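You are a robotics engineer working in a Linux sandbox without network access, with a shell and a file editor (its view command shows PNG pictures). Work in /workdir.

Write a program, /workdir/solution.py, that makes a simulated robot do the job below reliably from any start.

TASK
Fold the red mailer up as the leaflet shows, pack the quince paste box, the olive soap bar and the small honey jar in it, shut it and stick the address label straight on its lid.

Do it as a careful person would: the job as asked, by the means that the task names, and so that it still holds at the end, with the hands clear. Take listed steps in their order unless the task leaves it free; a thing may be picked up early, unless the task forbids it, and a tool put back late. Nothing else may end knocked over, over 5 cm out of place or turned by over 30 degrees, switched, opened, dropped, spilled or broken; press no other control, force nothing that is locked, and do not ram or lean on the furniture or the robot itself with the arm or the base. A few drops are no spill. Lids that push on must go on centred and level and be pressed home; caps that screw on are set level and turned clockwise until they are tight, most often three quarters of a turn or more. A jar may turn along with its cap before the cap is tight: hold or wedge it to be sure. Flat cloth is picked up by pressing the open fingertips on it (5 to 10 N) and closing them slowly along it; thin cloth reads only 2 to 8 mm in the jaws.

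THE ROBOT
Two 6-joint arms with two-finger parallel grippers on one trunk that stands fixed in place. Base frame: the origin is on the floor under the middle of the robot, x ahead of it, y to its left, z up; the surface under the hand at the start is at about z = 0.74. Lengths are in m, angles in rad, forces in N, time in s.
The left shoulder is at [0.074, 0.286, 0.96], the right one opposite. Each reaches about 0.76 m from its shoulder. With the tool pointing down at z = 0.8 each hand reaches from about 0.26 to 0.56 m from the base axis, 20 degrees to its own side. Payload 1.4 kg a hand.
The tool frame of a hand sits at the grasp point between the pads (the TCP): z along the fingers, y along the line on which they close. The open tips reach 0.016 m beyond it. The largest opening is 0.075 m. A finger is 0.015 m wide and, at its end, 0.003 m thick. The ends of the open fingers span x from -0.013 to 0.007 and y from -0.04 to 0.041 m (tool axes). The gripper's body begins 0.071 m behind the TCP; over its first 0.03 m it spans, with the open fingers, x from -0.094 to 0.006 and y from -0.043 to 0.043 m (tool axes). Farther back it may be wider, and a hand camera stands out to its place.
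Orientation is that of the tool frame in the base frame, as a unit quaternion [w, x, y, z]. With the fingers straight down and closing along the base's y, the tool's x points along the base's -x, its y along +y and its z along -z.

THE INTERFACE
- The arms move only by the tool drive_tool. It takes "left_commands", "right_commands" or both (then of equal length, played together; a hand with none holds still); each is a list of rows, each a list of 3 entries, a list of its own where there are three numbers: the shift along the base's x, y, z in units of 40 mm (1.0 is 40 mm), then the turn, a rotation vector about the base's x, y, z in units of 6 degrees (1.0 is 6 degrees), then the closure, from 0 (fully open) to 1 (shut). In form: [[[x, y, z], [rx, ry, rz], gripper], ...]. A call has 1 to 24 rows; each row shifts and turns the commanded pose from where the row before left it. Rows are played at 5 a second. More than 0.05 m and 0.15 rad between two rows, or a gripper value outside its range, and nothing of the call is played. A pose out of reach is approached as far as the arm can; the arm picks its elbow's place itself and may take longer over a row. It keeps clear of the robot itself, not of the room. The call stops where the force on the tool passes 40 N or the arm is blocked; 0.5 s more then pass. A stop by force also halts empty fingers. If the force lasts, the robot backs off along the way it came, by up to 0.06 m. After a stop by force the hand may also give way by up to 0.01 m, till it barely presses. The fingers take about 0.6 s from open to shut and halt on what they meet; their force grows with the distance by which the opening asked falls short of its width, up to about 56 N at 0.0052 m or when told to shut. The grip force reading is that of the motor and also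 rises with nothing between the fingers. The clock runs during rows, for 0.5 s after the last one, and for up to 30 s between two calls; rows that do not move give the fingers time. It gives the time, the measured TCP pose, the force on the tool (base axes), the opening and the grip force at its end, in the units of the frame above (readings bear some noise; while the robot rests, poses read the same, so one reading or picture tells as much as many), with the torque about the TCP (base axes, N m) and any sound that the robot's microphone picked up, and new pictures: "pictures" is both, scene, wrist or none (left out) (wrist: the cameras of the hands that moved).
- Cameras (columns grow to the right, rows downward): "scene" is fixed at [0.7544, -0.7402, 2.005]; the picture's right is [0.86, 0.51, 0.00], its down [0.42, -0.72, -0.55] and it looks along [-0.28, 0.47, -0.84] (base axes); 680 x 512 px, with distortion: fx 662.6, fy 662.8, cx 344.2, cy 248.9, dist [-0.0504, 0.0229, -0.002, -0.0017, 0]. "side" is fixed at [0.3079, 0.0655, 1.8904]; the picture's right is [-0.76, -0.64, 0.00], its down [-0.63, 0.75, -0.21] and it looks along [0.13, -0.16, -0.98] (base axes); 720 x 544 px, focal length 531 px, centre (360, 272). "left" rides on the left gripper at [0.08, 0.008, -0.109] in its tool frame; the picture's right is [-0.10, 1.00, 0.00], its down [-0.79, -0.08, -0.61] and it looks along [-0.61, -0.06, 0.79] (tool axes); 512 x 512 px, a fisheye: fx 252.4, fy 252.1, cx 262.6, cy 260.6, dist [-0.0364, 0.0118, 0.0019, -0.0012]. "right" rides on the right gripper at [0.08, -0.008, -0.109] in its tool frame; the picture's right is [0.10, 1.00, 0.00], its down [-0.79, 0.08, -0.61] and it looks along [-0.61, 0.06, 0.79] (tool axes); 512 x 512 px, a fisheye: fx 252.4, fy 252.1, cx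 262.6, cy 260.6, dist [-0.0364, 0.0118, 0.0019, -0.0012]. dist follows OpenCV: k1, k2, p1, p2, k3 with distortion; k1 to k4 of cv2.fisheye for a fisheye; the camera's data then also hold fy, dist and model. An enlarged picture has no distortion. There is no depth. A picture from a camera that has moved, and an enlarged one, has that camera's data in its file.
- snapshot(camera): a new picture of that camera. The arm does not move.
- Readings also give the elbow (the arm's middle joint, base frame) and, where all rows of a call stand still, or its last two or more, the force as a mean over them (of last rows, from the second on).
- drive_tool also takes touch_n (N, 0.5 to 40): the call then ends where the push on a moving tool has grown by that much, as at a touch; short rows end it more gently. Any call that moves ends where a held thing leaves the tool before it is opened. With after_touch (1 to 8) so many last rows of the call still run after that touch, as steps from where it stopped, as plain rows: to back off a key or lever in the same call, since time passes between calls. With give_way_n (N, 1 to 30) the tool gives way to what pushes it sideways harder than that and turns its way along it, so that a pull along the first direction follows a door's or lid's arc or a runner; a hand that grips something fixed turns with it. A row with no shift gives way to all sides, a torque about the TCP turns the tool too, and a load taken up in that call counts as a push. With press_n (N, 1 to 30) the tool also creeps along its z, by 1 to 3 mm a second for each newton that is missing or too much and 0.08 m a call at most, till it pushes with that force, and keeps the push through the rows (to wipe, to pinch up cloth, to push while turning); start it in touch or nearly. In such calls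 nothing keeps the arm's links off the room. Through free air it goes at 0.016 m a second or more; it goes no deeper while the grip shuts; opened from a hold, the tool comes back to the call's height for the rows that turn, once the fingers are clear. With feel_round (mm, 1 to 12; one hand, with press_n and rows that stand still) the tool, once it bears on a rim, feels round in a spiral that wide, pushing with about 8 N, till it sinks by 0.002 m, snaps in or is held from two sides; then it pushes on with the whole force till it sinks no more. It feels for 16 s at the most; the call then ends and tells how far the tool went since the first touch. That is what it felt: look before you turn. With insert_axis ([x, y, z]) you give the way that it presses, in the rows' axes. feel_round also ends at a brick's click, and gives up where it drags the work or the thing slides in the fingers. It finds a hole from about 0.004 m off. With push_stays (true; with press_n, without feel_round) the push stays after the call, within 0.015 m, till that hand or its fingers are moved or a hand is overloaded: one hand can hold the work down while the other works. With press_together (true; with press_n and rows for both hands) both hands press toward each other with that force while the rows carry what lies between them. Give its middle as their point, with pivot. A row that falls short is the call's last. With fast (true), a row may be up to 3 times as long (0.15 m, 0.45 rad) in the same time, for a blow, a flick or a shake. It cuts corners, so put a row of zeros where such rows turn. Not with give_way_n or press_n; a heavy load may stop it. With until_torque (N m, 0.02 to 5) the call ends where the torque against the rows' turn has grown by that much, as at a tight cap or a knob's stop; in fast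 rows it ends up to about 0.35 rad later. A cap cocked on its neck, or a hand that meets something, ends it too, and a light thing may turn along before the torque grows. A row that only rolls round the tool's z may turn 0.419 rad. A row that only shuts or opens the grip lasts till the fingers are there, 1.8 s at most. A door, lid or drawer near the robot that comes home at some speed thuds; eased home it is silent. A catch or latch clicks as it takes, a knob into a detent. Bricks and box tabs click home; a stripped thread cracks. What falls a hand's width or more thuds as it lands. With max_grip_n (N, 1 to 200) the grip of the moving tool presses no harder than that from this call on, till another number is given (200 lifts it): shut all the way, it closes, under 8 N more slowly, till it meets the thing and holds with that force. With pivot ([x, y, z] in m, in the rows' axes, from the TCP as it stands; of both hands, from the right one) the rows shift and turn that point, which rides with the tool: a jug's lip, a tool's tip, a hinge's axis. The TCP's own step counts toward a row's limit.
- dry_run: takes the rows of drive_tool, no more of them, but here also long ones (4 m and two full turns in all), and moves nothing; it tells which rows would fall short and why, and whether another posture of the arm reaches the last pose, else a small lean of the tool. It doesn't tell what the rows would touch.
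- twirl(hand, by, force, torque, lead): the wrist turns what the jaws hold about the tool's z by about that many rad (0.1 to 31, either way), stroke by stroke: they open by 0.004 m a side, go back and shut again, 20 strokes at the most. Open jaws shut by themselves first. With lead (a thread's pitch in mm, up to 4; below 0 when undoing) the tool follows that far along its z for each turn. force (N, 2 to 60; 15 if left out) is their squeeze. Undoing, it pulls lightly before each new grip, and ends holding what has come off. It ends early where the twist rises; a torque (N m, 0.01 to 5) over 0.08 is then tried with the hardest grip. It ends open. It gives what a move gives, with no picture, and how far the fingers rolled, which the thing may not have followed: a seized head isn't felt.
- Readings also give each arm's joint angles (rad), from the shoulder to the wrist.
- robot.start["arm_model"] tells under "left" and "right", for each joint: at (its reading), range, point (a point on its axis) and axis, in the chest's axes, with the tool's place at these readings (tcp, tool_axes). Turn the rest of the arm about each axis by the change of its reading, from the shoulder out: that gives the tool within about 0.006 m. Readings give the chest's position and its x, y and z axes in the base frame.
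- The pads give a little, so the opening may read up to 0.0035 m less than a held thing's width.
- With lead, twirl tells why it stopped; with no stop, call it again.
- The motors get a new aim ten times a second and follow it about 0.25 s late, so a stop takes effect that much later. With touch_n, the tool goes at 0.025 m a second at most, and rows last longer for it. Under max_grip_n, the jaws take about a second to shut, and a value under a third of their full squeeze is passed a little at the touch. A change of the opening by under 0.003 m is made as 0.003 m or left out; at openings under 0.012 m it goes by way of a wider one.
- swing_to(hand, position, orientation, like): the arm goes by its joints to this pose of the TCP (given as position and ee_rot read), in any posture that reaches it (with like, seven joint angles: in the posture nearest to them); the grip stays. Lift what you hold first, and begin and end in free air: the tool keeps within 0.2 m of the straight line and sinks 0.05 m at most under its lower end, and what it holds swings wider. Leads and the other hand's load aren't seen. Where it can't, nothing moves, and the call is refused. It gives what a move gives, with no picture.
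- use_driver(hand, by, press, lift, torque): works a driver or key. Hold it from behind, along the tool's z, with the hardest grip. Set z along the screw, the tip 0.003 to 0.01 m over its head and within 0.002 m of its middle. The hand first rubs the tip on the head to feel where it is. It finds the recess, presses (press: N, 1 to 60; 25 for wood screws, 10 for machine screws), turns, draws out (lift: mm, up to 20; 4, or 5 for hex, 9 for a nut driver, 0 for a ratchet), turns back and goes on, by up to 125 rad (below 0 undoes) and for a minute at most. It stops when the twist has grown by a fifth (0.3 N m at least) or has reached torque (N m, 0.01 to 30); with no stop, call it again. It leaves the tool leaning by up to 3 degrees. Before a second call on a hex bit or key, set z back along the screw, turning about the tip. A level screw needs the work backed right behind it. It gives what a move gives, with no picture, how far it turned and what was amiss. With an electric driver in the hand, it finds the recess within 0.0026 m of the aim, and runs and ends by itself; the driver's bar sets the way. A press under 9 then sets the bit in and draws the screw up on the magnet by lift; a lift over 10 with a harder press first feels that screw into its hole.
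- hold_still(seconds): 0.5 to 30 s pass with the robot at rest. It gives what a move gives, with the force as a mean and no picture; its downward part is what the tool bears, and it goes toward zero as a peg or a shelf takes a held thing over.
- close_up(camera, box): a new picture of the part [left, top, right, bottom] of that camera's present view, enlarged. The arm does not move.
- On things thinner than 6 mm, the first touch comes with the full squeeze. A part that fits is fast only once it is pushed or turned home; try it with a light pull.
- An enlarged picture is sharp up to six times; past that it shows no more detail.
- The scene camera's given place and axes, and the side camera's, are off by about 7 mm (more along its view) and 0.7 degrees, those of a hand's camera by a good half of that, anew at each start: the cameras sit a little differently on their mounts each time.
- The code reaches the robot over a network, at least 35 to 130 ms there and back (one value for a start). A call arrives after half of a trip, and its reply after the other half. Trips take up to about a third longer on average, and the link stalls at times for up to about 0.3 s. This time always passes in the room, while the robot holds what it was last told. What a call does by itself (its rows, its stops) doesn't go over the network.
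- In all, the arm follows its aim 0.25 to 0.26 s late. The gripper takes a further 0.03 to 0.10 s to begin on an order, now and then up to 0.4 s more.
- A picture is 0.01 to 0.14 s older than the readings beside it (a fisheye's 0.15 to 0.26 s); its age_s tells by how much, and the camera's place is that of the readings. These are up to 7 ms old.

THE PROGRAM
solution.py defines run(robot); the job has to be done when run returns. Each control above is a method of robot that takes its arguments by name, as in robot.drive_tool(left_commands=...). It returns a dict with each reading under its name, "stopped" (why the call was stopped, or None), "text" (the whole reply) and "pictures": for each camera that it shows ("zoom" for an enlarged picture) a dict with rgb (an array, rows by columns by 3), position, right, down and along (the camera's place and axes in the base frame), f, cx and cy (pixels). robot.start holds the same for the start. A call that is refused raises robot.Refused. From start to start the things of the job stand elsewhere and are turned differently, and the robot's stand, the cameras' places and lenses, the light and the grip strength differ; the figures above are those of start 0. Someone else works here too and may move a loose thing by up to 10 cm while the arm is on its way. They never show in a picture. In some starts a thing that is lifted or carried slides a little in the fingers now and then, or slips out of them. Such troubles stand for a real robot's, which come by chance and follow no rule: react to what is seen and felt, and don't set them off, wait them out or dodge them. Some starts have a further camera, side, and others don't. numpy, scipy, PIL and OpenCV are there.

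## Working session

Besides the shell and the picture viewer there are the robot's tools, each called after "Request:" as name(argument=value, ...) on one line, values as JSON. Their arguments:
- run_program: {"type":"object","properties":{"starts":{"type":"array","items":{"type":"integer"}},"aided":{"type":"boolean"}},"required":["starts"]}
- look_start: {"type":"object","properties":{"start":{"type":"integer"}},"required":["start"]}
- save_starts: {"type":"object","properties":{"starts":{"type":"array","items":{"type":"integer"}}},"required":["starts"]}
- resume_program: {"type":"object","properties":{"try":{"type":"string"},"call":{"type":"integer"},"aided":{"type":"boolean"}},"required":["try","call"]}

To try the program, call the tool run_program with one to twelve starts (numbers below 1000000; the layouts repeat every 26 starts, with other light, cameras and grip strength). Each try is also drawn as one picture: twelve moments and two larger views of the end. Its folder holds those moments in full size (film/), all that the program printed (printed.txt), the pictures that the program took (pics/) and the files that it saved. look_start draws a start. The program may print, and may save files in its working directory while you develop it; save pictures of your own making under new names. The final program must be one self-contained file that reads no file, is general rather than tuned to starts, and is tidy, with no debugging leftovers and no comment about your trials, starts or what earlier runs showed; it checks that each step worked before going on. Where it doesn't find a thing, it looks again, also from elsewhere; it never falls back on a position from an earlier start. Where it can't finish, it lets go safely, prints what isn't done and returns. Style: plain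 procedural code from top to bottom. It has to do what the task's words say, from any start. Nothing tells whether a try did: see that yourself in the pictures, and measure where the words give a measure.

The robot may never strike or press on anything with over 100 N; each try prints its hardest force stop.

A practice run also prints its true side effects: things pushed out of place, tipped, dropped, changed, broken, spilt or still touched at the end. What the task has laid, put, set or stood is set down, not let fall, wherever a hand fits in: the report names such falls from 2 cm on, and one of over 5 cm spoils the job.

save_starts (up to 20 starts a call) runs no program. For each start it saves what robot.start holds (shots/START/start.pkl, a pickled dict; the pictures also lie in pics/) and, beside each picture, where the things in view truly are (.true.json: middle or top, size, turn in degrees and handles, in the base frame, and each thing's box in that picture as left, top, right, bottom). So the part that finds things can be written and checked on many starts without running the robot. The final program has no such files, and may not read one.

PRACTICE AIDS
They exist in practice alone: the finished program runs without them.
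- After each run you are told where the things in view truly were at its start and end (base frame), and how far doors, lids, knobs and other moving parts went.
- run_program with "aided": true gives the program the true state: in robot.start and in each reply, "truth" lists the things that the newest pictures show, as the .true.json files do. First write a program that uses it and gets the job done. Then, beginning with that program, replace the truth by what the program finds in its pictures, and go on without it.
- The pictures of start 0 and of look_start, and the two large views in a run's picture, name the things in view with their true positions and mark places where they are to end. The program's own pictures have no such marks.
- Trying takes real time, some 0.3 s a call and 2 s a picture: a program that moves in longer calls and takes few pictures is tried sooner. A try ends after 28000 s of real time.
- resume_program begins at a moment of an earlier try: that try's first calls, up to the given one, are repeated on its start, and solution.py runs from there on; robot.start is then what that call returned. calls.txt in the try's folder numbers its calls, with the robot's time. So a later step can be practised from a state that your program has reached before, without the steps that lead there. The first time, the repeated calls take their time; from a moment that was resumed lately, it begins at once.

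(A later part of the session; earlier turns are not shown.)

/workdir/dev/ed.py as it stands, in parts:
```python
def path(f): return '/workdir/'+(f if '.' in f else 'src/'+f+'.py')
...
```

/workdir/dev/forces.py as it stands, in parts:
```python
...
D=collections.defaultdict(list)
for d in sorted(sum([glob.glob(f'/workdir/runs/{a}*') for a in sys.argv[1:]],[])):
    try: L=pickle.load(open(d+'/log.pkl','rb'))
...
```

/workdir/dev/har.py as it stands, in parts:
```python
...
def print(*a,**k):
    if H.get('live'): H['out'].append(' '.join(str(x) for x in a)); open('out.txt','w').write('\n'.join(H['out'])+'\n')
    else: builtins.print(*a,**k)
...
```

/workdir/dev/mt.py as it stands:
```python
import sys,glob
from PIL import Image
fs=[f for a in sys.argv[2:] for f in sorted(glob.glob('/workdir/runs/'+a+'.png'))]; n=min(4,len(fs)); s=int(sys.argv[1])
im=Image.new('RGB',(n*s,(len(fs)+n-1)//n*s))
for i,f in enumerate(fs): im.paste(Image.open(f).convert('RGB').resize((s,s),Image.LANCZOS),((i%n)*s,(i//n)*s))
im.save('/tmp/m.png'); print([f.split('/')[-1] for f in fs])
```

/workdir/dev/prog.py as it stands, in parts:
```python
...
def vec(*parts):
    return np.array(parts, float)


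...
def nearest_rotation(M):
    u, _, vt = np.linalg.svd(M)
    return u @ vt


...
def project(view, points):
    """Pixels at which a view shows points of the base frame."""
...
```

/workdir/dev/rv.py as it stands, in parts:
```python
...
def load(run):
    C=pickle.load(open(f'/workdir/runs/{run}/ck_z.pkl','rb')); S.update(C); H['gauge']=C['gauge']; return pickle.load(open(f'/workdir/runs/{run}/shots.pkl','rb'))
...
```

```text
truly, at the start (base frame, m): red mailer middle [0.464, 0.197, 0.741], turned -4.0 degrees; quince paste box middle [0.536, 0.538, 0.749], turned -88.0 degrees; red mailer inside top [0.465, 0.201, 0.743], turned -4.0 degrees; olive soap bar middle [0.331, 0.478, 0.749], turned -9.0 degrees; small honey jar middle [0.308, -0.157, 0.759], turned 63.0 degrees; address label middle [0.372, -0.303, 0.815], turned -81.0 degrees; red mailer left lid wing middle [0.367, 0.39, 0.741], turned to 0.0 degrees (shut 90.0, open 0.0); red mailer left back ear middle [0.349, 0.297, 0.741], turned to 0.0 degrees (shut 90.0, open 0.0); red mailer lid middle [0.477, 0.381, 0.741], turned to -0.0 degrees (shut 90.0, open 0.0); red mailer back wall middle [0.471, 0.29, 0.741], turned to -0.0 degrees (shut 90.0, open 0.0); red mailer left front ear middle [0.336, 0.114, 0.741], turned to -0.0 degrees (shut 90.0, open 0.0); red mailer left outer wall middle [0.335, 0.206, 0.741], turned to 0.0 degrees (shut 90.0, open 0.0); red mailer left wall top middle [0.3, 0.209, 0.741], turned to 0.0 degrees (shut 90.0, open 0.0); red mailer tuck flap middle [0.484, 0.468, 0.741], turned to -0.0 degrees (shut 90.0, open 0.0); red mailer left inner wall middle [0.266, 0.211, 0.741], turned to 0.0 degrees (shut 90.0, open 0.0); red mailer front wall middle [0.458, 0.104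, 0.741], turned to 0.0 degrees (shut 90.0, open 0.0)
truly, at the end (base frame, m): red mailer middle [0.428, 0.024, 0.741], turned -89.0 degrees; quince paste box middle [0.434, 0.069, 0.752], turned -178.0 degrees; red mailer inside top [0.432, 0.024, 0.743], turned -89.0 degrees; olive soap bar middle [0.41, 0.001, 0.752], turned -88.0 degrees; small honey jar middle [0.46, -0.016, 0.762], turned 58.0 degrees; address label middle [0.431, 0.022, 0.804], turned -89.0 degrees; label feeder middle [0.411, -0.296, 0.777], turned -81.0 degrees; red mailer left wall top middle [0.427, 0.119, 0.804], turned to 94.2 degrees (shut 90.0, open 0.0); red mailer left front ear middle [0.392, 0.118, 0.772], turned to 89.5 degrees (shut 90.0, open 0.0); red mailer left outer wall middle [0.427, 0.122, 0.773], turned to 89.6 degrees (shut 90.0, open 0.0); red mailer left lid wing middle [0.427, 0.111, 0.779], turned to 89.0 degrees (shut 90.0, open 0.0); red mailer left inner wall middle [0.427, 0.115, 0.773], turned to 85.1 degrees (shut 90.0, open 0.0); red mailer left back ear middle [0.46, 0.119, 0.771], turned to 89.6 degrees (shut 90.0, open 0.0); red mailer right wall top middle [0.429, -0.071, 0.805], turned to 90.0 degrees (shut 90.0, open 0.0); red mailer right front ear middle [0.395, -0.072, 0.772], turned to 89.5 degrees (shut 90.0, open 0.0); red mailer right outer wall middle [0.429, -0.075, 0.773], turned to 89.6 degrees (shut 90.0, open 0.0)
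truly, parts that move: red mailer left lid wing turns from 90 (shut) to 0 (open) degrees: 0 at the start, -1.5 to 131.5 on the way, 89 at the end; red mailer left back ear turns from 90 (shut) to 0 (open) degrees: 0 at the start, -78.4 to 148.5 on the way, 89.6 at the end; red mailer lid turns from 90 (shut) to 0 (open) degrees: -0 at the start, -20.5 to 91.5 on the way, 91.5 at the end; red mailer back wall turns from 90 (shut) to 0 (open) degrees: -0 at the start, -1.5 to 161.1 on the way, 90.7 at the end; red mailer left front ear turns from 90 (shut) to 0 (open) degrees: -0 at the start, -74 to 159.9 on the way, 89.5 at the end; red mailer left outer wall turns from 90 (shut) to 0 (open) degrees: 0 at the start, 0 to 90.4 on the way, 89.6 at the end; red mailer left wall top turns from 90 (shut) to 0 (open) degrees: 0 at the start, -0.6 to 99.2 on the way, 94.2 at the end; red mailer tuck flap turns from 90 (shut) to 0 (open) degrees: -0 at the start, -0 to 120 on the way, 88.1 at the end
The mailer is folded, packed, shut and labelled.

start 5221: the program ran to its end; ended at 1548 s after 905 calls; force stops 0; side effects: none; picture: runs/119_start5221/film.png
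truly, at the start (base frame, m): red mailer middle [0.416, -0.025, 0.741], turned -87.0 degrees; quince paste box middle [0.412, 0.32, 0.749], turned -41.0 degrees; red mailer inside top [0.42, -0.025, 0.743], turned -87.0 degrees; olive soap bar middle [0.59, 0.289, 0.749], turned -151.0 degrees; small honey jar middle [0.656, -0.328, 0.759], turned 67.0 degrees; address label middle [0.513, -0.482, 0.815], turned -71.0 degrees; red mailer left front ear middle [0.319, 0.093, 0.741], turned to -0.0 degrees (shut 90.0, open 0.0); red mailer left outer wall middle [0.41, 0.105, 0.741], turned to 0.0 degrees (shut 90.0, open 0.0); red mailer left wall top middle [0.408, 0.14, 0.741], turned to 0.0 degrees (shut 90.0, open 0.0); red mailer left inner wall middle [0.407, 0.174, 0.741], turned to 0.0 degrees (shut 90.0, open 0.0); red mailer front wall middle [0.323, -0.029, 0.741], turned to 0.0 degrees (shut 90.0, open 0.0); red mailer left back ear middle [0.502, 0.102, 0.741], turned to 0.0 degrees (shut 90.0, open 0.0); label feeder middle [0.551, -0.469, 0.777], turned -71.0 degrees; red mailer back wall middle [0.509, -0.02, 0.741], turned to -0.0 degrees (shut 90.0, open 0.0); red mailer right front ear middle [0.33, -0.151, 0.741], turned to -0.0 degrees (shut 90.0, open 0.0); red mailer left lid wing middle [0.596, 0.094, 0.741], turned to 0.0 degrees (shut 90.0, open 0.0)
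truly, at the end (base frame, m): red mailer middle [0.435, 0.018, 0.741], turned -56.0 degrees; red mailer inside top [0.439, 0.02, 0.743], turned -56.0 degrees; olive soap bar middle [0.431, -0.01, 0.752], turned 123.0 degrees; small honey jar middle [0.483, 0.001, 0.762], turned 87.0 degrees; address label middle [0.435, 0.013, 0.804], turned -55.0 degrees; red mailer left wall top middle [0.382, 0.096, 0.804], turned to 94.2 degrees (shut 90.0, open 0.0); red mailer left back ear middle [0.409, 0.115, 0.771], turned to 89.6 degrees (shut 90.0, open 0.0); red mailer left outer wall middle [0.38, 0.099, 0.773], turned to 89.6 degrees (shut 90.0, open 0.0); red mailer left lid wing middle [0.387, 0.09, 0.779], turned to 89.0 degrees (shut 90.0, open 0.0); red mailer left inner wall middle [0.384, 0.093, 0.773], turned to 85.1 degrees (shut 90.0, open 0.0); red mailer left front ear middle [0.353, 0.077, 0.772], turned to 89.7 degrees (shut 90.0, open 0.0); red mailer right front ear middle [0.461, -0.08, 0.772], turned to 89.5 degrees (shut 90.0, open 0.0); red mailer right wall top middle [0.489, -0.061, 0.805], turned to 89.2 degrees (shut 90.0, open 0.0); label feeder middle [0.551, -0.469, 0.777], turned -71.0 degrees; red mailer right outer wall middle [0.491, -0.063, 0.773], turned to 89.6 degrees (shut 90.0, open 0.0); red mailer lid middle [0.436, 0.018, 0.802], turned to 91.5 degrees (shut 90.0, open 0.0)
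truly, parts that move: red mailer left front ear turns from 90 (shut) to 0 (open) degrees: -0 at the start, -75.6 to 168.2 on the way, 89.7 at the end; red mailer left outer wall turns from 90 (shut) to 0 (open) degrees: 0 at the start, -0.6 to 90.4 on the way, 89.6 at the end; red mailer left wall top turns from 90 (shut) to 0 (open) degrees: 0 at the start, -0.9 to 99.2 on the way, 94.2 at the end; red mailer left inner wall turns from 90 (shut) to 0 (open) degrees: 0 at the start, -1 to 105.7 on the way, 85.1 at the end; red mailer front wall turns from 90 (shut) to 0 (open) degrees: 0 at the start, 0 to 160.2 on the way, 89.4 at the end; red mailer left back ear turns from 90 (shut) to 0 (open) degrees: 0 at the start, -78.7 to 147.8 on the way, 89.6 at the end; red mailer back wall turns from 90 (shut) to 0 (open) degrees: -0 at the start, -0 to 161.2 on the way, 90.7 at the end; red mailer right front ear turns from 90 (shut) to 0 (open) degrees: -0 at the start, -72.5 to 159.2 on the way, 89.5 at the end
The mailer is folded, packed, shut and labelled.

start 5222: the program ran to its end; ended at 1515 s after 928 calls; force stops 0; side effects: none; picture: runs/119_start5222/film.png
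truly, at the start (base frame, m): red mailer middle [0.451, 0.062, 0.741], turned -69.0 degrees; quince paste box middle [0.499, 0.503, 0.749], turned 10.0 degrees; red mailer inside top [0.455, 0.064, 0.743], turned -69.0 degrees; olive soap bar middle [0.663, 0.361, 0.749], turned -19.0 degrees; small honey jar middle [0.398, -0.28, 0.759], turned 123.0 degrees; address label middle [0.685, -0.336, 0.815], turned -76.0 degrees; red mailer front wall middle [0.365, 0.029, 0.741], turned to 0.0 degrees (shut 90.0, open 0.0); red mailer right front ear middle [0.409, -0.085, 0.741], turned to -0.0 degrees (shut 90.0, open 0.0); red mailer left front ear middle [0.322, 0.144, 0.741], turned to -0.0 degrees (shut 90.0, open 0.0); red mailer left wall top middle [0.392, 0.216, 0.741], turned to 0.0 degrees (shut 90.0, open 0.0); red mailer left outer wall middle [0.405, 0.184, 0.741], turned to 0.0 degrees (shut 90.0, open 0.0); red mailer left inner wall middle [0.38, 0.248, 0.741], turned to 0.0 degrees (shut 90.0, open 0.0); red mailer right outer wall middle [0.498, -0.059, 0.741], turned to 0.0 degrees (shut 90.0, open 0.0); red mailer right wall top middle [0.51, -0.092, 0.741], turned to 0.0 degrees (shut 90.0, open 0.0); red mailer left back ear middle [0.493, 0.209, 0.741], turned to 0.0 degrees (shut 90.0, open 0.0); red mailer right inner wall middle [0.523, -0.124, 0.741], turned to 0.0 degrees (shut 90.0, open 0.0)
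truly, at the end (base frame, m): red mailer middle [0.433, 0.021, 0.741], turned -87.0 degrees; quince paste box middle [0.434, 0.065, 0.752], turned 3.0 degrees; red mailer inside top [0.437, 0.021, 0.743], turned -87.0 degrees; olive soap bar middle [0.416, -0.007, 0.752], turned -87.0 degrees; small honey jar middle [0.467, -0.02, 0.762], turned 118.0 degrees; address label middle [0.434, 0.019, 0.805], turned -87.0 degrees; red mailer left wall top middle [0.428, 0.116, 0.804], turned to 93.5 degrees (shut 90.0, open 0.0); red mailer left front ear middle [0.393, 0.114, 0.772], turned to 89.6 degrees (shut 90.0, open 0.0); red mailer left outer wall middle [0.427, 0.119, 0.773], turned to 89.6 degrees (shut 90.0, open 0.0); red mailer left lid wing middle [0.429, 0.108, 0.779], turned to 89.0 degrees (shut 90.0, open 0.0); red mailer left inner wall middle [0.428, 0.112, 0.773], turned to 85.8 degrees (shut 90.0, open 0.0); red mailer right wall top middle [0.438, -0.074, 0.804], turned to 94.2 degrees (shut 90.0, open 0.0); red mailer left back ear middle [0.461, 0.118, 0.771], turned to 89.6 degrees (shut 90.0, open 0.0); red mailer right front ear middle [0.403, -0.076, 0.772], turned to 89.5 degrees (shut 90.0, open 0.0); red mailer right outer wall middle [0.438, -0.078, 0.773], turned to 89.6 degrees (shut 90.0, open 0.0); red mailer right inner wall middle [0.437, -0.071, 0.773], turned to 85.1 degrees (shut 90.0, open 0.0)
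truly, parts that move: red mailer front wall turns from 90 (shut) to 0 (open) degrees: 0 at the start, 0 to 160.9 on the way, 89.4 at the end; red mailer right front ear turns from 90 (shut) to 0 (open) degrees: -0 at the start, -76.2 to 160.8 on the way, 89.5 at the end; red mailer left front ear turns from 90 (shut) to 0 (open) degrees: -0 at the start, -77.7 to 167.2 on the way, 89.6 at the end; red mailer left wall top turns from 90 (shut) to 0 (open) degrees: 0 at the start, -1.9 to 99.2 on the way, 93.5 at the end; red mailer left outer wall turns from 90 (shut) to 0 (open) degrees: 0 at the start, -0.5 to 90.4 on the way, 89.6 at the end; red mailer left inner wall turns from 90 (shut) to 0 (open) degrees: 0 at the start, -1.8 to 111.1 on the way, 85.8 at the end; red mailer right outer wall turns from 90 (shut) to 0 (open) degrees: 0 at the start, -0.1 to 90.4 on the way, 89.6 at the end; red mailer right wall top turns from 90 (shut) to 0 (open) degrees: 0 at the start, -0.1 to 99.2 on the way, 94.2 at the end
The mailer is folded, packed, shut and labelled.

start 5223: the program ran to its end; ended at 1506 s after 866 calls; force stops 0; side effects: none; picture: runs/119_start5223/film.png
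truly, at the start (base frame, m): red mailer middle [0.401, 0.036, 0.741], turned -56.0 degrees; quince paste box middle [0.555, 0.285, 0.749], turned -118.0 degrees; red mailer inside top [0.404, 0.038, 0.743], turned -56.0 degrees; olive soap bar middle [0.32, 0.361, 0.749], turned 98.0 degrees; small honey jar middle [0.374, -0.312, 0.759], turned -14.0 degrees; address label middle [0.452, -0.315, 0.815], turned -86.0 degrees; red mailer left wall top middle [0.309, 0.172, 0.741], turned to 0.0 degrees (shut 90.0, open 0.0); red mailer left outer wall middle [0.328, 0.144, 0.741], turned to 0.0 degrees (shut 90.0, open 0.0); red mailer left inner wall middle [0.289, 0.201, 0.741], turned to 0.0 degrees (shut 90.0, open 0.0); red mailer right front ear middle [0.394, -0.117, 0.741], turned to -0.0 degrees (shut 90.0, open 0.0); red mailer left front ear middle [0.257, 0.086, 0.741], turned to -0.0 degrees (shut 90.0, open 0.0); red mailer front wall middle [0.324, -0.016, 0.741], turned to 0.0 degrees (shut 90.0, open 0.0); red mailer left back ear middle [0.408, 0.189, 0.741], turned to 0.0 degrees (shut 90.0, open 0.0); red mailer right outer wall middle [0.474, -0.072, 0.741], turned to 0.0 degrees (shut 90.0, open 0.0); red mailer right wall top middle [0.494, -0.1, 0.741], turned to 0.0 degrees (shut 90.0, open 0.0); red mailer back wall middle [0.478, 0.088, 0.741], turned to -0.0 degrees (shut 90.0, open 0.0)
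truly, at the end (base frame, m): red mailer middle [0.44, 0.015, 0.741], turned -90.0 degrees; red mailer inside top [0.444, 0.015, 0.743], turned -90.0 degrees; olive soap bar middle [0.421, -0.008, 0.752], turned -90.0 degrees; small honey jar middle [0.473, -0.025, 0.762], turned -12.0 degrees; address label middle [0.44, 0.015, 0.804], turned -89.0 degrees; label feeder middle [0.492, -0.312, 0.777], turned -86.0 degrees; red mailer left wall top middle [0.44, 0.11, 0.804], turned to 94.3 degrees (shut 90.0, open 0.0); red mailer left front ear middle [0.406, 0.11, 0.772], turned to 89.6 degrees (shut 90.0, open 0.0); red mailer left outer wall middle [0.44, 0.114, 0.773], turned to 89.6 degrees (shut 90.0, open 0.0); red mailer left lid wing middle [0.441, 0.103, 0.779], turned to 89.0 degrees (shut 90.0, open 0.0); red mailer left inner wall middle [0.44, 0.107, 0.773], turned to 85.0 degrees (shut 90.0, open 0.0); red mailer right wall top middle [0.44, -0.08, 0.804], turned to 93.6 degrees (shut 90.0, open 0.0); red mailer left back ear middle [0.474, 0.11, 0.771], turned to 89.6 degrees (shut 90.0, open 0.0); red mailer right outer wall middle [0.439, -0.083, 0.773], turned to 89.6 degrees (shut 90.0, open 0.0); red mailer right inner wall middle [0.44, -0.076, 0.773], turned to 85.8 degrees (shut 90.0, open 0.0); red mailer right lid wing middle [0.44, -0.072, 0.779], turned to 89.0 degrees (shut 90.0, open 0.0)
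truly, parts that move: red mailer left wall top turns from 90 (shut) to 0 (open) degrees: 0 at the start, -1.3 to 99.3 on the way, 94.3 at the end; red mailer left outer wall turns from 90 (shut) to 0 (open) degrees: 0 at the start, 0 to 90.4 on the way, 89.6 at the end; red mailer left inner wall turns from 90 (shut) to 0 (open) degrees: 0 at the start, -0.1 to 110 on the way, 85 at the end; red mailer right front ear turns from 90 (shut) to 0 (open) degrees: -0 at the start, -62.3 to 161.2 on the way, 89.5 at the end; red mailer left front ear turns from 90 (shut) to 0 (open) degrees: -0 at the start, -69.4 to 166.6 on the way, 89.6 at the end; red mailer front wall turns from 90 (shut) to 0 (open) degrees: 0 at the start, 0 to 158.3 on the way, 89.4 at the end; red mailer left back ear turns from 90 (shut) to 0 (open) degrees: 0 at the start, -77.4 to 150.3 on the way, 89.6 at the end; red mailer right outer wall turns from 90 (shut) to 0 (open) degrees: 0 at the start, -0.1 to 90.4 on the way, 89.6 at the end
The mailer is folded, packed, shut and labelled.
```

```bash
cd /workdir && cat > dev/endcheck.py <<'E'
"""endcheck.py RUN: for each start the hand picture that best shows all three goods in the box, and the last pictures"""
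import sys,glob,json,re; sys.path.insert(0,'/workdir/dev')
import numpy as np, cv2
from prog import project,nearest_rotation,vec
def view(f):
    j=json.load(open(f[:-4]+'.json'))
    return dict(p=np.array(j['position']),R=nearest_rotation(np.array([j[k] for k in('right','down','along')]).T),f=j['f'],fy=j.get('fy',j['f']),cx=j['cx'],cy=j['cy'],dist=j.get('dist',np.zeros(5)),fisheye=j.get('model')=='fisheye')
def crop(f,c,half,size=300):
    v=view(f); px=project(v,c); h=half*v['f']/np.linalg.norm(c-v['p']); im=cv2.imread(f)
    M=np.array([[size/2/h,0,size/2-px[0]*size/2/h],[0,size/2/h,size/2-px[1]*size/2/h]])
    return cv2.warpAffine(im,M,(size,size),flags=cv2.INTER_CUBIC)
run=sys.argv[1]; out=[]
for D in sorted(glob.glob(f'/workdir/runs/{run}_start*')):
    fs=sorted(glob.glob(D+'/pics/*_left.png')+glob.glob(D+'/pics/*_right.png'),key=lambda f:int(f.split('/')[-1].split('_')[0]))
    print(D[-4:],[f.split('/')[-1][:-4] for f in fs[-int(sys.argv[2]):]]) if len(sys.argv)>3 else None
    tiles=[crop(f,vec(.425,.02,.77),.13,130) for f in fs[-int(sys.argv[2]):]]
    out.append((D[-4:],fs,tiles))
import pickle; pickle.dump(out,open('/tmp/ec.pkl','wb'))
cv2.imwrite('/tmp/m.png',np.vstack([np.hstack(o[2][i:i+12]) for o in out[:2] for i in range(0,int(sys.argv[2]),12)]))
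E
python3 dev/endcheck.py 119 36
```

```text
(no output)
```

View /tmp/m.png

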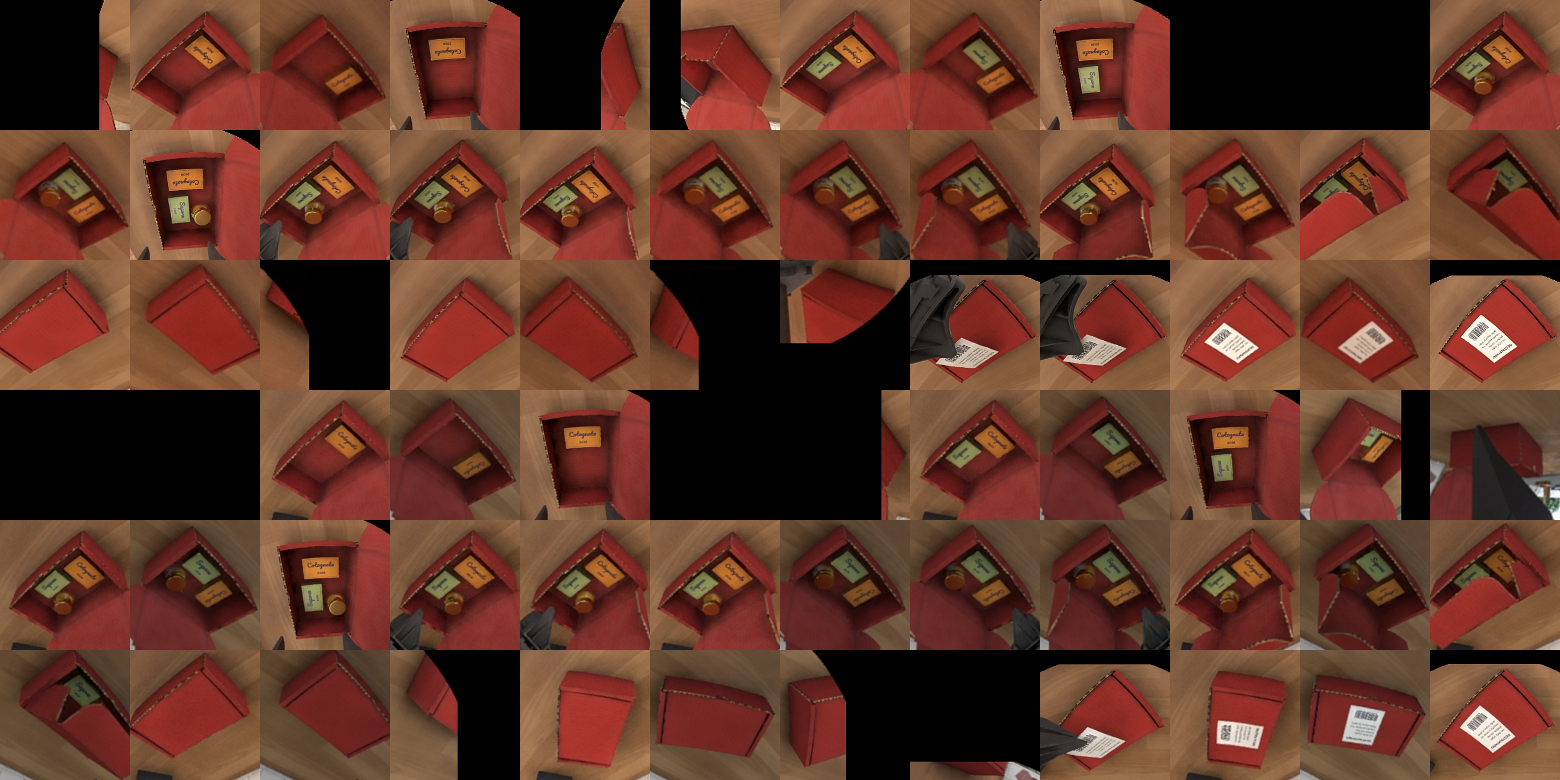

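```bash
cd /workdir && cat > dev/endcheck2.py <<'E'
import sys,glob,pickle,json; sys.path.insert(0,'/workdir/dev')
import numpy as np, cv2
src=open('/workdir/dev/endcheck.py').read().split('run=sys.argv')[0]; exec(src)
ref=view(pickle.load(open('/tmp/ec.pkl','rb'))[0][1][-36+13]); tiles=[]
for D in sum([sorted(glob.glob(f'/workdir/runs/{a}')) for a in sys.argv[1:]],[]):
    fs=sorted(glob.glob(D+'/pics/*_left.png')+glob.glob(D+'/pics/*_right.png'),key=lambda f:int(f.split('/')[-1].split('_')[0]))
    near=[f for f in fs if np.linalg.norm(view(f)['p']-ref['p'])<.05 and np.abs(view(f)['R']-ref['R']).max()<.2]
    t=np.hstack([crop(near[-1],vec(.415,.02,.77),.14,200),crop(fs[-1],vec(.435,.018,.79),.14,200)])
    cv2.putText(t,D[-4:],(3,16),0,.55,(255,255,255),2); tiles.append(t)
while len(tiles)%4: tiles.append(0*tiles[0])
cv2.imwrite('/tmp/m.png',np.vstack([np.hstack(tiles[i:i+4]) for i in range(0,len(tiles),4)]))
E
python3 dev/endcheck2.py '119_start*' 114_start5211
```

```text
(no output)
```

View /tmp/m.png

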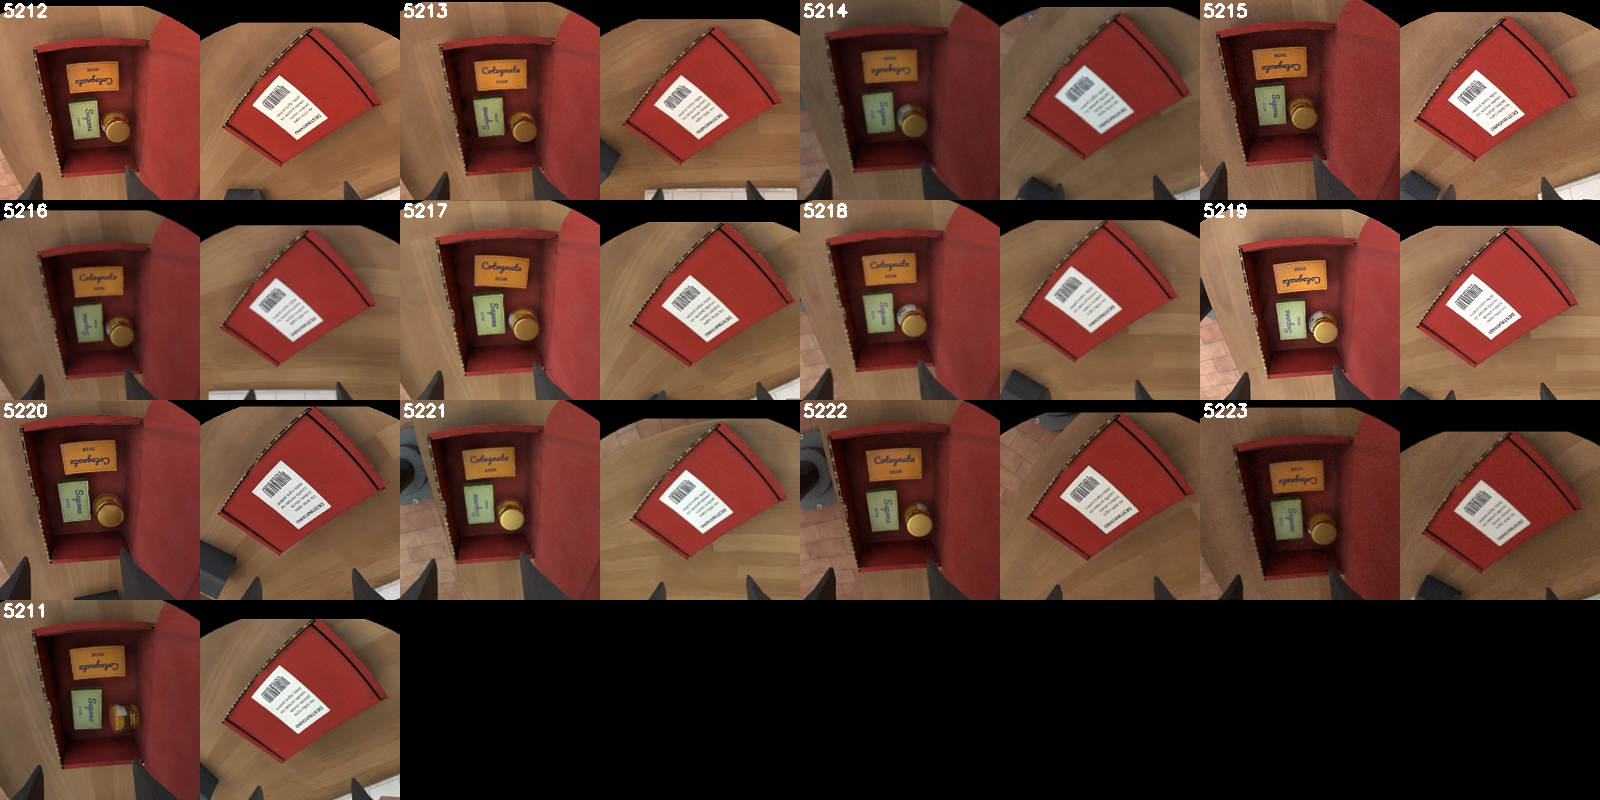

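```bash
cd /workdir && python3 - <<'E'
import sys,glob; sys.path.insert(0,'dev')
exec(open('dev/endcheck.py').read().split('run=sys.argv')[0])
D='runs/114_start5211'
fs=sorted(glob.glob(D+'/pics/*.png'),key=lambda f:int(f.split('/')[-1].split('_')[0]))
print([f.split('/')[-1][:-4] for f in fs[-42:-16]])
E
sed -n '/^def pick_up/,$p' src/d_goods.py; sed -n '/^def pack/,/^def crease/p' src/f_shut.py src/e_fold.py | head -90
```

```text
['853_left', '855_right', '872_left', '874_right', '878_left', '881_left', '901_left', '903_right', '909_left', '913_left', '916_left', '937_left', '939_right', '944_left', '948_right', '952_right', '972_left', '974_right', '980_left', '986_left', '999_left', '1005_left', '1007_right', '1013_right', '1024_right', '1040_left']
def pick_up(name, leans):
    """Lifts a thing a little. Returns the hand's lean, or None if no grasp with such a lean reaches it."""
    hand = THINGS[name]['hand']
    for _ in range(5):
        place = find(name)
        grasp = choose_grasp(name, place, leans)
        if grasp is None:
            return None
        yaw, lean = grasp
        go_to({hand: grasp_point(name, vec(*place[:2], yaw), lean, 60)}, rest=2)
        seen = seek(photograph(hand), name, place, 0.03)
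        if seen is None or np.linalg.norm((seen - place)[:2]) > 0.012 or abs(wrap(seen[2] - place[2], 180)) > 8:
            continue
        at = lambda height, opening=None: grasp_point(name, vec(*seen[:2], yaw), lean, height, opening)
        follow({hand: [at(THINGS[name]['levels'][-1] * 0.4 + 20)]}, rest=0)
        settle(hand)
        follow({hand: [at(0)]}, speed=0.06)
        follow({hand: [at(0, 0)]}, rest=4, max_grip_n=GOODS[name]['squeeze'])
        if holds(name):
            follow({hand: [at(25, 0)]}, speed=0.08)
            if holds(name):
                S.update(carried=name, taken=(vec(*seen[:2], yaw), lean))
                return lean
        follow({hand: [way_point(grip=at(0)['grip']), at(70)]}, max_grip_n=200)
    raise Trouble(f'the {name} cannot be picked up')


def set_down(name, place, lean, floor=0.0):
    """Lowers the held thing from close over a place, lets it go and lifts the hand off it."""
    hand = THINGS[name]['hand']
    at = lambda height, opening=0: grasp_point(name, place, lean, floor + height, opening)
    settle(hand)
    follow({hand: [at(0), {**at(0), 'push': -1.5 * Z}]}, speed=0.04, rest=2, carrying=True)
    opening = THINGS[name]['size'][1] + 11
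    follow({hand: [at(0, opening)]}, rest=2, max_grip_n=200)
    S['carried'] = None
    follow({hand: [at(45, opening)]}, rest=0)


def put_back():
    """Sets the carried thing down where it was taken, if it is still in the fingers."""
    name, (place, lean) = S['carried'], S['taken']
    hand = THINGS[name]['hand']
    if holds(name):
        follow({hand: [way_point(vec(*tip(hand)[:2], TABLE + 0.12), push=0 * Z)]}, rest=0, carrying=True)
        follow({hand: route(hand, grasp_point(name, place, lean, 105, 0)) + [grasp_point(name, place, lean, 20, 0)]}, carrying=True)
        set_down(name, place, lean)
        S['things'][name] = place
    S['carried'] = None


def choose_parking(name, lean):
    """A free place for the held thing, out of the way, and if there is one, where the grasp for packing reaches it."""
    hand, now = THINGS[name]['hand'], S['things'][name]
    nearest = min([0.375] + [place[0] for other, place in S['things'].items() if other != LABEL])
    places = [vec(x, -y * OUT[hand], yaw * OUT[hand]) for x in np.arange(nearest, 0.63, 0.025)
              for y in np.arange(0.3, max(0.49, S['edges'][hand] - 0.05), 0.02) for yaw in (0, -30, -60, 30)]
    places.sort(key=lambda place: np.linalg.norm((place - now)[:2]) + abs(place[2]) / 600)
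    both = lean, GOODS[name]['lean']
    for least, gap, leans in (6, 0.035, both), (0, 0.035, both), (0, 0.015, both), (0, 0.015, [lean]):
        for place in places:
            if not in_the_way(name, place, 8) and gap_to_others(name, footprint(name, place)) > gap and \
                    all(grasp_ease(name, place, each) >= least for each in leans):
                return place
    raise Trouble(f'there is no free place for the {name}')


def outward(hand, p, least=0.0):
    """The hand's attitude for touching a point, leaning out as far as the reach needs, and its lowest point then."""
    lean = np.clip((distance(hand, p) - 0.39) / 0.0042, least, 45)
    return down(azimuth(hand, p), lean), corner(lean)


def touch_down(p, press, at=TIP):
    """Way points that land a point of the hand softly and then press with it."""
    return [way_point(p + lift * Z, at=at) for lift in (0.02, 0.011, 0.005, 0)] + \
           [way_point(push=-share * press * Z, at=at) for share in ((0.2, 0.5, 1) if press > 5 else (1,))]


def press_on(hand, p, R, press, at=TIP, height=0.06):
    """Brings the shut fingers down on a point and keeps pressing."""
    travel(hand, p + height * Z, R, 1, at)
    move(hand, p + 0.02 * Z, at=at)
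    settle(hand, within=0.002)
    follow({hand: touch_down(p, press, at)[1:]})


def slide(hand, p, shift):
    """Presses on a flat thing at a point and draws it along; the fingers slip, so they go farther."""
    end = p + 1.4 * shift
    R, at = outward(hand, max(p, end, key=lambda point: distance(hand, point)))
    press_on(hand, p, R, 4, at)
    follow({hand: [way_point(push=2.2 * unit(shift) - 4 * Z, at=at), way_point(end, at=at)]}, speed=0.08)
    follow({hand: [way_point(tip(hand, at), push=0 * Z, at=at), way_point(tip(hand, at) + 0.06 * Z, at=at)]}, rest=0)


def park(name):
    """Moves a thing out of the way, to where it is easy to take."""
    hand = THINGS[name]['hand']
    lean = pick_up(name, (0, 15, 30, 45))
    start = top_of(name, S['things'][name])
    if lean is None:
        return slide(hand, start, 0.06 * unit(vec(0.4, -0.36 * OUT[hand], start[2]) - start))
    place = choose_parking(name, lean)
    between = np.linspace(vec(*start[:2], TABLE + 0.06), vec(*place[:2], TABLE + 0.06), 20)
    height = 25 if gap_to_others(name, between) > 0.1 or hand == 'left' else 100
    follow({hand: [way_point(tip(hand) + (height - 25) * MM * Z)]}, rest=0, carrying=True)
    follow({hand: route(hand, grasp_point(name, place, lean, height, 0)) + [grasp_point(name, place, lean, 20, 0)]}, rest=0,
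           carrying=True)
    set_down(name, place, lean)
    S['things'][name] = place
def pack(name):
    """Carries a thing in from the side, under the height of the lid, and sets it down in its slot."""
    hand, (x, y, _) = THINGS[name]['hand'], GOODS[name]['slot']
    if name not in S['things']:
        look_inside(name)
        return name in S['packed'] or find(name)
    lean = pick_up(name, [GOODS[name]['lean']])
    if lean is None:
        park(name)
        return stow(hand)
    del S['things'][name]
    over = lambda p, height, opening=0: grasp_point(name, vec(*p[:2], slot_of(name)[2]), lean, height, opening)
    gate, rim = at_side(hand, 225, -35, 0), spot(x, min(y, 0) - 10)
    follow({hand: [way_point(tip(hand) + 0.075 * Z)]}, rest=0, carrying=True)
    follow({hand: route(hand, over(gate, 105)) + [over(rim, 105)]}, speed=0.15, rest=0, carrying=True)
    if not holds(name):
        raise Balked(f'the {name} has slipped')
    follow({hand: [over(slot_of(name), 63), over(slot_of(name), 33)]}, speed=0.08, rest=0, carrying=True)
    set_down(name, slot_of(name), lean, 3)
    follow({hand: [over(rim, 105, 55), over(gate, 105, 55)]}, speed=0.15, rest=0)
    observe()


# ---------------------------------------------------------------- shutting the lid
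# gape is the lid's angle from shut.

HINGE = vec(0, 62.5, 64.5)


def gape():
    return 180 - angle('back') - angle('lid')


def lid_axes(gape):
    """The way along the lid from its hinge, and its inner normal."""
    return vec(0, *heading(180 - gape)), vec(0, *heading(270 - gape))


def wing_axes(gape, wing, up, out):
    """A point of a wing, so far from the lid's hinge and from its own crease; the ways along and out from the crease; its normal."""
    (along, inner), (c, s) = lid_axes(gape), heading(wing)
    return HINGE + 87 * X + up * along + out * (c * X + s * inner), along, c * X + s * inner, c * inner - s * X


def on_rim(hand, s, z, press=0.0):
    return way_point(at_side(hand, s, -28, z), mirrored(hand, 0, 18, 55), closure(40), -press * Z, corner(18) + OUT[hand] * 0.02 * Y)


def let_go_of_rim():
    hand, S['holder'] = S['holder'], None
    if hand:
        follow({hand: [on_rim(hand, 82, 61), on_rim(hand, 82, 75), on_rim(hand, 86, 95), on_rim(hand, 170, 110)]}, speed=0.1, rest=0)
        stow(hand)


def hold_rim(hand):
    """Holds the box down with the open jaws astride a side wall."""
    if S['holder'] != hand:
        if S['holder']:
            let_go_of_rim()
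            observe()
        go_to({hand: on_rim(hand, 150, 110)})
        follow({hand: [on_rim(hand, 90, 95), on_rim(hand, 86, 66), on_rim(hand, 82, 60), on_rim(hand, 82, 60, 16)]}, speed=0.1)
        S['holder'] = hand
        observe({'lid': angle('lid')})


def on_wing(hand, gape, wing, opening, back=0.0, moment=0.0):
    """The jaws on both faces of a wing, or drawn back from there."""
    p, along, out, normal = wing_axes(gape, wing, 82, 38)
    axis = heading(50) @ (along, out)
    R = tool_axes(side_way(hand, -axis), side_way(hand, normal))
    R = R @ about(Z, 180 * (R[:, 0] @ side_way(hand, out) < 0))
    return way_point(at_side(hand, *p + back * axis), R, closure(opening), 0 * Z,
                     twist=moment * cross(side_way(hand, out), side_way(hand, normal)))


def pinch(hand, open_point, shut_point):
    follow({hand: [open_point]}, speed=0.1)
    follow({hand: [shut_point]}, rest=3)
    if not 0.001 < width(hand) < 0.007:
        raise Balked('the flap is not in the fingers')


def crease_wing(hand):
```

```bash
cd /workdir && python3 dev/mt.py 400 '114_start5211/pics/948*' '114_start5211/pics/952*' '114_start5211/pics/974*' '114_start5211/pics/980*' && python3 - <<'E'
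import sys; sys.path.insert(0,'dev')
exec(open('dev/endcheck.py').read().split('run=sys.argv')[0])
D='runs/114_start5211/pics/'
m=cv2.imread('/tmp/m.png')
t=np.hstack([crop(D+f+'.png',vec(.46,-.02,.76),.06,400) for f in('972_left','974_right','980_left','1007_right')])
cv2.imwrite('/tmp/m.png',np.vstack([m,t]))
E
grep -n "^GOODS" -A6 src/d_goods.py; grep -n "def holds" -A6 src/d_goods.py; grep -n "def grasp_point" -A12 src/d_goods.py; grep -n "def look_inside" -A22 src/*.py | cut -d- -f3-
```

```text
['948_right.png', '952_right.png', '974_right.png', '980_left.png']
70:GOODS = {QUINCE: dict(slot=(-43, 4, 90), lean=32, opening=75, squeeze=8, reads=44),
71-         SOAP: dict(slot=(26, -19, 0), lean=10, opening=75, squeeze=8, reads=42),
72-         JAR: dict(slot=(37, 29, 90), lean=40, opening=62, squeeze=14, reads=36)}
73-SURVEYS = (0.44, 0.33), (0.33, 0.38), (0.58, 0.3), (0.42, 0.05)
74-
75-
76-def top_of(name, place):
132:def holds(name):
133-    return abs(width(THINGS[name]['hand']) / MM - GOODS[name]['reads'] - 1.5) < 7
134-
135-
136-def pick_up(name, leans):
137-    """Lifts a thing a little. Returns the hand's lean, or None if no grasp with such a lean reaches it."""
138-    hand = THINGS[name]['hand']
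110:def grasp_point(name, place, lean, height=0.0, opening=None):
111-    """The hand at a thing, or so many mm over it, with its back toward the place's bearing."""
112-    level = max(4, THINGS[name]['levels'][-1] - 24) + height
113-    p = vec(*(place[:2] - 0.003 * heading(place[2])), TABLE + level * MM)
114-    return way_point(p, down(place[2], lean), closure(GOODS[name]['opening'] if opening is None else opening), 0 * Z, corner(lean))
115-
116-
117-def grasp_ease(name, place, lean):
118-    return ease(THINGS[name]['hand'], name, grasp_point(name, place, lean), grasp_point(name, place, lean, 60))
119-
120-
121-def choose_grasp(name, place, leans):
122-    """The hand's bearing and lean for picking a thing up, or None."""
src/f_shut.py:10:def look_inside(name):
    """Notes whether a thing lies in the box, looking from one side and if need be from another."""
    for attitude in held(0, 10), held(40, 15, 10), held(70, 25):
        if name not in S['packed']:
            travel('left', at_side('left', 120, -40, 170), held(0, 10), 0)
            go_to({'left': gaze(spot(0, -20), attitude, 0.28)}, rest=2)
            if seek(photograph('left'), name, spot(0, 0), 0.085, 3) is not None:
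                S['packed'].append(name)
    stow('left')


def pack(name):
    """Carries a thing in from the side, under the height of the lid, and sets it down in its slot."""
    hand, (x, y, _) = THINGS[name]['hand'], GOODS[name]['slot']
    if name not in S['things']:
        look_inside(name)
        return name in S['packed'] or find(name)
    lean = pick_up(name, [GOODS[name]['lean']])
    if lean is None:
        park(name)
        return stow(hand)
    del S['things'][name]
    over = lambda p, height, opening=0: grasp_point(name, vec(*p[:2], slot_of(name)[2]), lean, height, opening)
```

View /tmp/m.png

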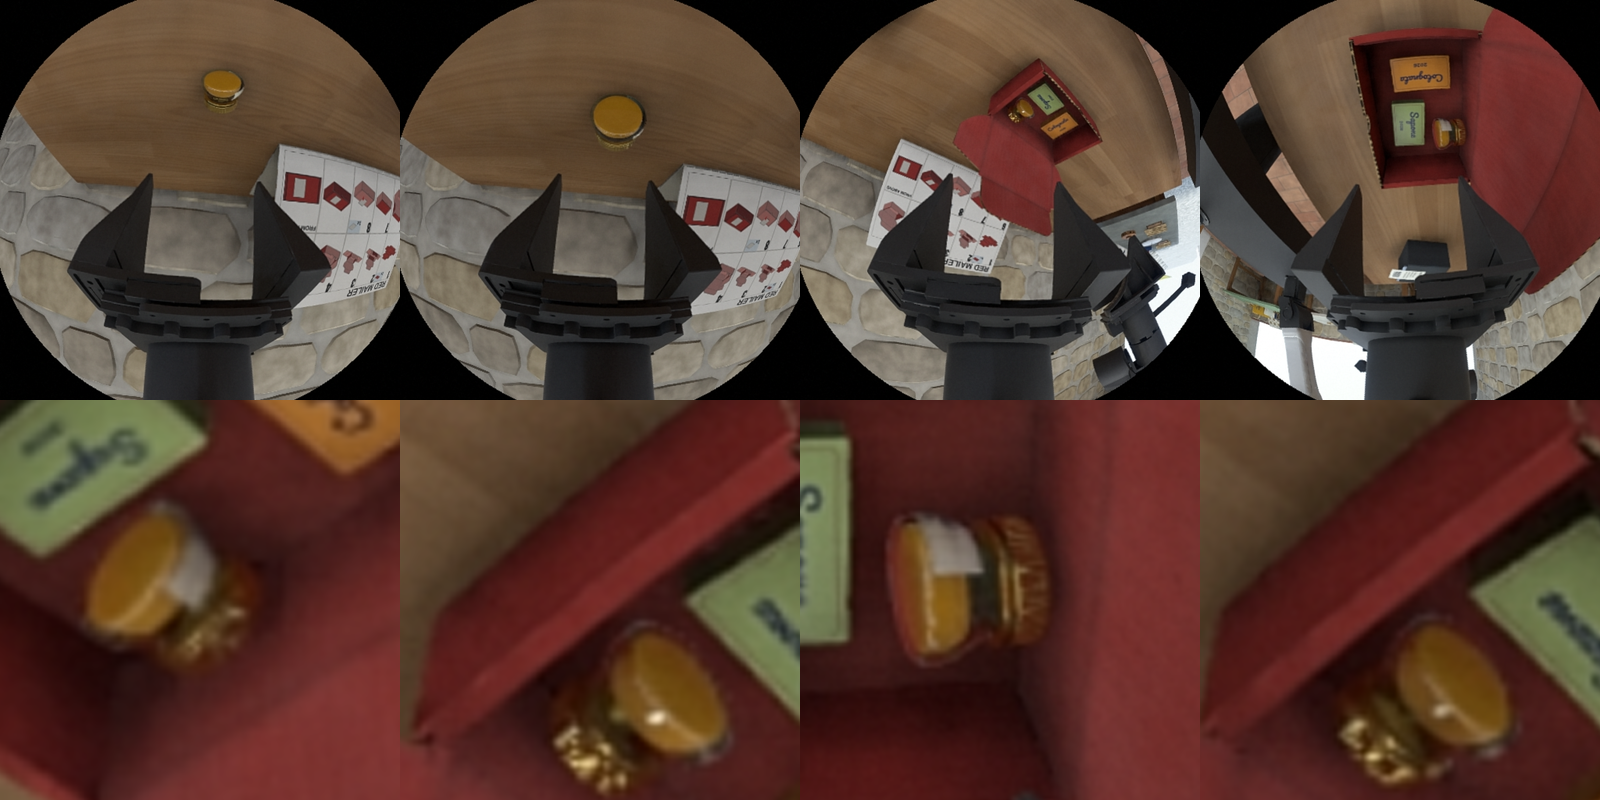

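```bash
cd /workdir && ls runs/114_start5211/pics | grep -E "^1[4-9][0-9]_.*png" | tr '\n' ' '; python3 - <<'E'
import ast,re,collections
s=open('solution.py').read(); t=ast.parse(s)
names=collections.Counter(n.id for n in ast.walk(t) if isinstance(n,ast.Name) and isinstance(n.ctx,ast.Load))
top=[n.name for n in t.body if isinstance(n,(ast.FunctionDef,ast.ClassDef))]+[x.id for n in t.body if isinstance(n,ast.Assign) for a in n.targets for x in ast.walk(a) if isinstance(x,ast.Name)]
print('\nunused',[n for n in top if not names[n]],'dups',[n for n,c in collections.Counter(top).items() if c>1])
for f in t.body:
    if isinstance(f,ast.FunctionDef):
        st={n.id for n in ast.walk(f) if isinstance(n,ast.Name) and isinstance(n.ctx,ast.Store)}|{a.arg for a in f.args.args}
        ld={n.id for n in ast.walk(f) if isinstance(n,ast.Name) and isinstance(n.ctx,ast.Load)}
        if st-ld-{'_'}: print(f.name,st-ld-{'_'})
print([ (i+1,len(l)) for i,l in enumerate(s.split('\n')) if len(l)>138])
print([l.strip() for l in s.split('\n') if re.search(r'#.*(\bruns?\b|trial|earlier|debug|TODO|start \d)',l)])
E
python3 dev/mt.py 300 '114_start5211/pics/1[4-7][0-9]_right'
```

```text
144_left.png 148_left.png 169_right.png 173_right.png 195_left.png 197_right.png 
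unused ['run'] dups []
[(941, 148), (1664, 140)]
[]
['169_right.png', '173_right.png']
```

View /tmp/m.png

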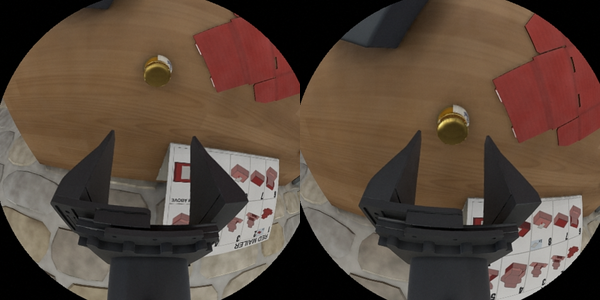

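```bash
cd /workdir && sed -n '128,200p' runs/114_start5211/calls.txt | awk '{printf "%s@%.1f:%s ", $1,$2,substr($4,1,2)}'; echo; grep -c snapshot runs/114_start5211/calls.txt; grep -n snapshot runs/114_start5211/calls.txt | awk -F'[: ]' '$1>120&&$1<200{printf "%s ",$1}'; echo; ls runs/114_start5211/pics | grep -E "^(1[2-9]|2[0-2])[0-9]_.*png" | tr '\n' ' '; cat runs/114_start5211/pics/173_right.json | head -c 600; echo; grep -h -B1 -A3 "left the tool" runs/1[01]*/out.txt | grep -A3 "park\|set_down\|pack\|pick_up" | grep -v "^--" | cut -c1-130 | head -24
```

```text
128@182.0:dr 129@183.3:dr 130@187.9:dr 131@189.0:dr 132@189.8:dr 133@191.7:dr 134@192.9:dr 135@193.8:dr 136@194.8:dr 137@196.5:dr 138@197.7:dr 139@198.7:dr 140@200.2:dr 141@203.4:dr 142@204.4:ho 143@204.5:sn 144@206.1:dr 145@207.2:ho 146@208.2:ho 147@208.3:sn 148@209.3:dr 149@210.3:dr 150@211.2:dr 151@212.2:dr 152@213.7:dr 153@216.7:dr 154@218.0:dr 155@220.0:dr 156@221.0:sw 157@221.8:sw 158@223.1:dr 159@224.3:dr 160@225.0:dr 161@226.0:dr 162@227.4:dr 163@230.1:dr 164@232.9:dr 165@234.0:ho 166@234.0:sn 167@235.1:ho 168@235.2:sn 169@238.9:dr 170@241.5:dr 171@242.5:ho 172@242.6:sn 173@244.3:dr 174@245.4:ho 175@246.4:ho 176@246.4:sn 177@248.4:dr 178@249.4:ho 179@249.5:sn 180@250.6:dr 181@251.5:dr 182@252.5:dr 183@253.4:dr 184@254.8:dr 185@257.7:dr 186@259.1:dr 187@259.8:dr 188@261.2:dr 189@262.1:dr 190@263.1:dr 191@264.0:dr 192@265.8:dr 193@266.9:dr 194@268.1:dr 195@270.2:dr 196@273.0:dr 197@274.1:ho 198@274.1:sn 199@275.2:ho 200@275.3:sn 
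141
121 124 143 147 166 168 172 176 179 198 
122_left.png 144_left.png 148_left.png 169_right.png 173_right.png 195_left.png 197_right.png 201_right.png 206_right.png 209_right.png {"position": [0.4565, -0.2836, 0.9267], "right": [-0.2912, 0.9566, 0.0033], "down": [0.7069, 0.2129, 0.6745], "along": [0.6445, 0.1988, -0.7383], "f": 252.4, "cx": 262.6, "cy": 260.6, "fy": 252.1, "dist": [-0.0364, 0.0118, 0.0019, -0.0012], "model": "fisheye", "age_s": 0.206}
  !! call 108 pick_up:1093 row 3 (left hand): the held thing left the tool; the commanded p 
115 found quince [454.5 433.4  54. ] e(1 -1 -0.2)
136 found olive  [570.8 353.4  72.8] e(-2 1 -0.5)
159 found small  [ 375.3 -203.7    0. ] e(-1 -2 -0.0)
  !! call 804 pack:1755 row 4 (left hand): the held thing left the tool; the commanded p 
  balk 806 pack:1755 the arm was held up
820 pack_goods n519 0.83 e(2 0 -0.5) RT+4 [425 13 -90] 
840 found quince [606.4 340.6   0.8] e(3 0 0.2)
956 crease_wing n257 0.90 e(4 -3 -0.1)  [418 13 -92] B=91 lid=-5 lw=73
```

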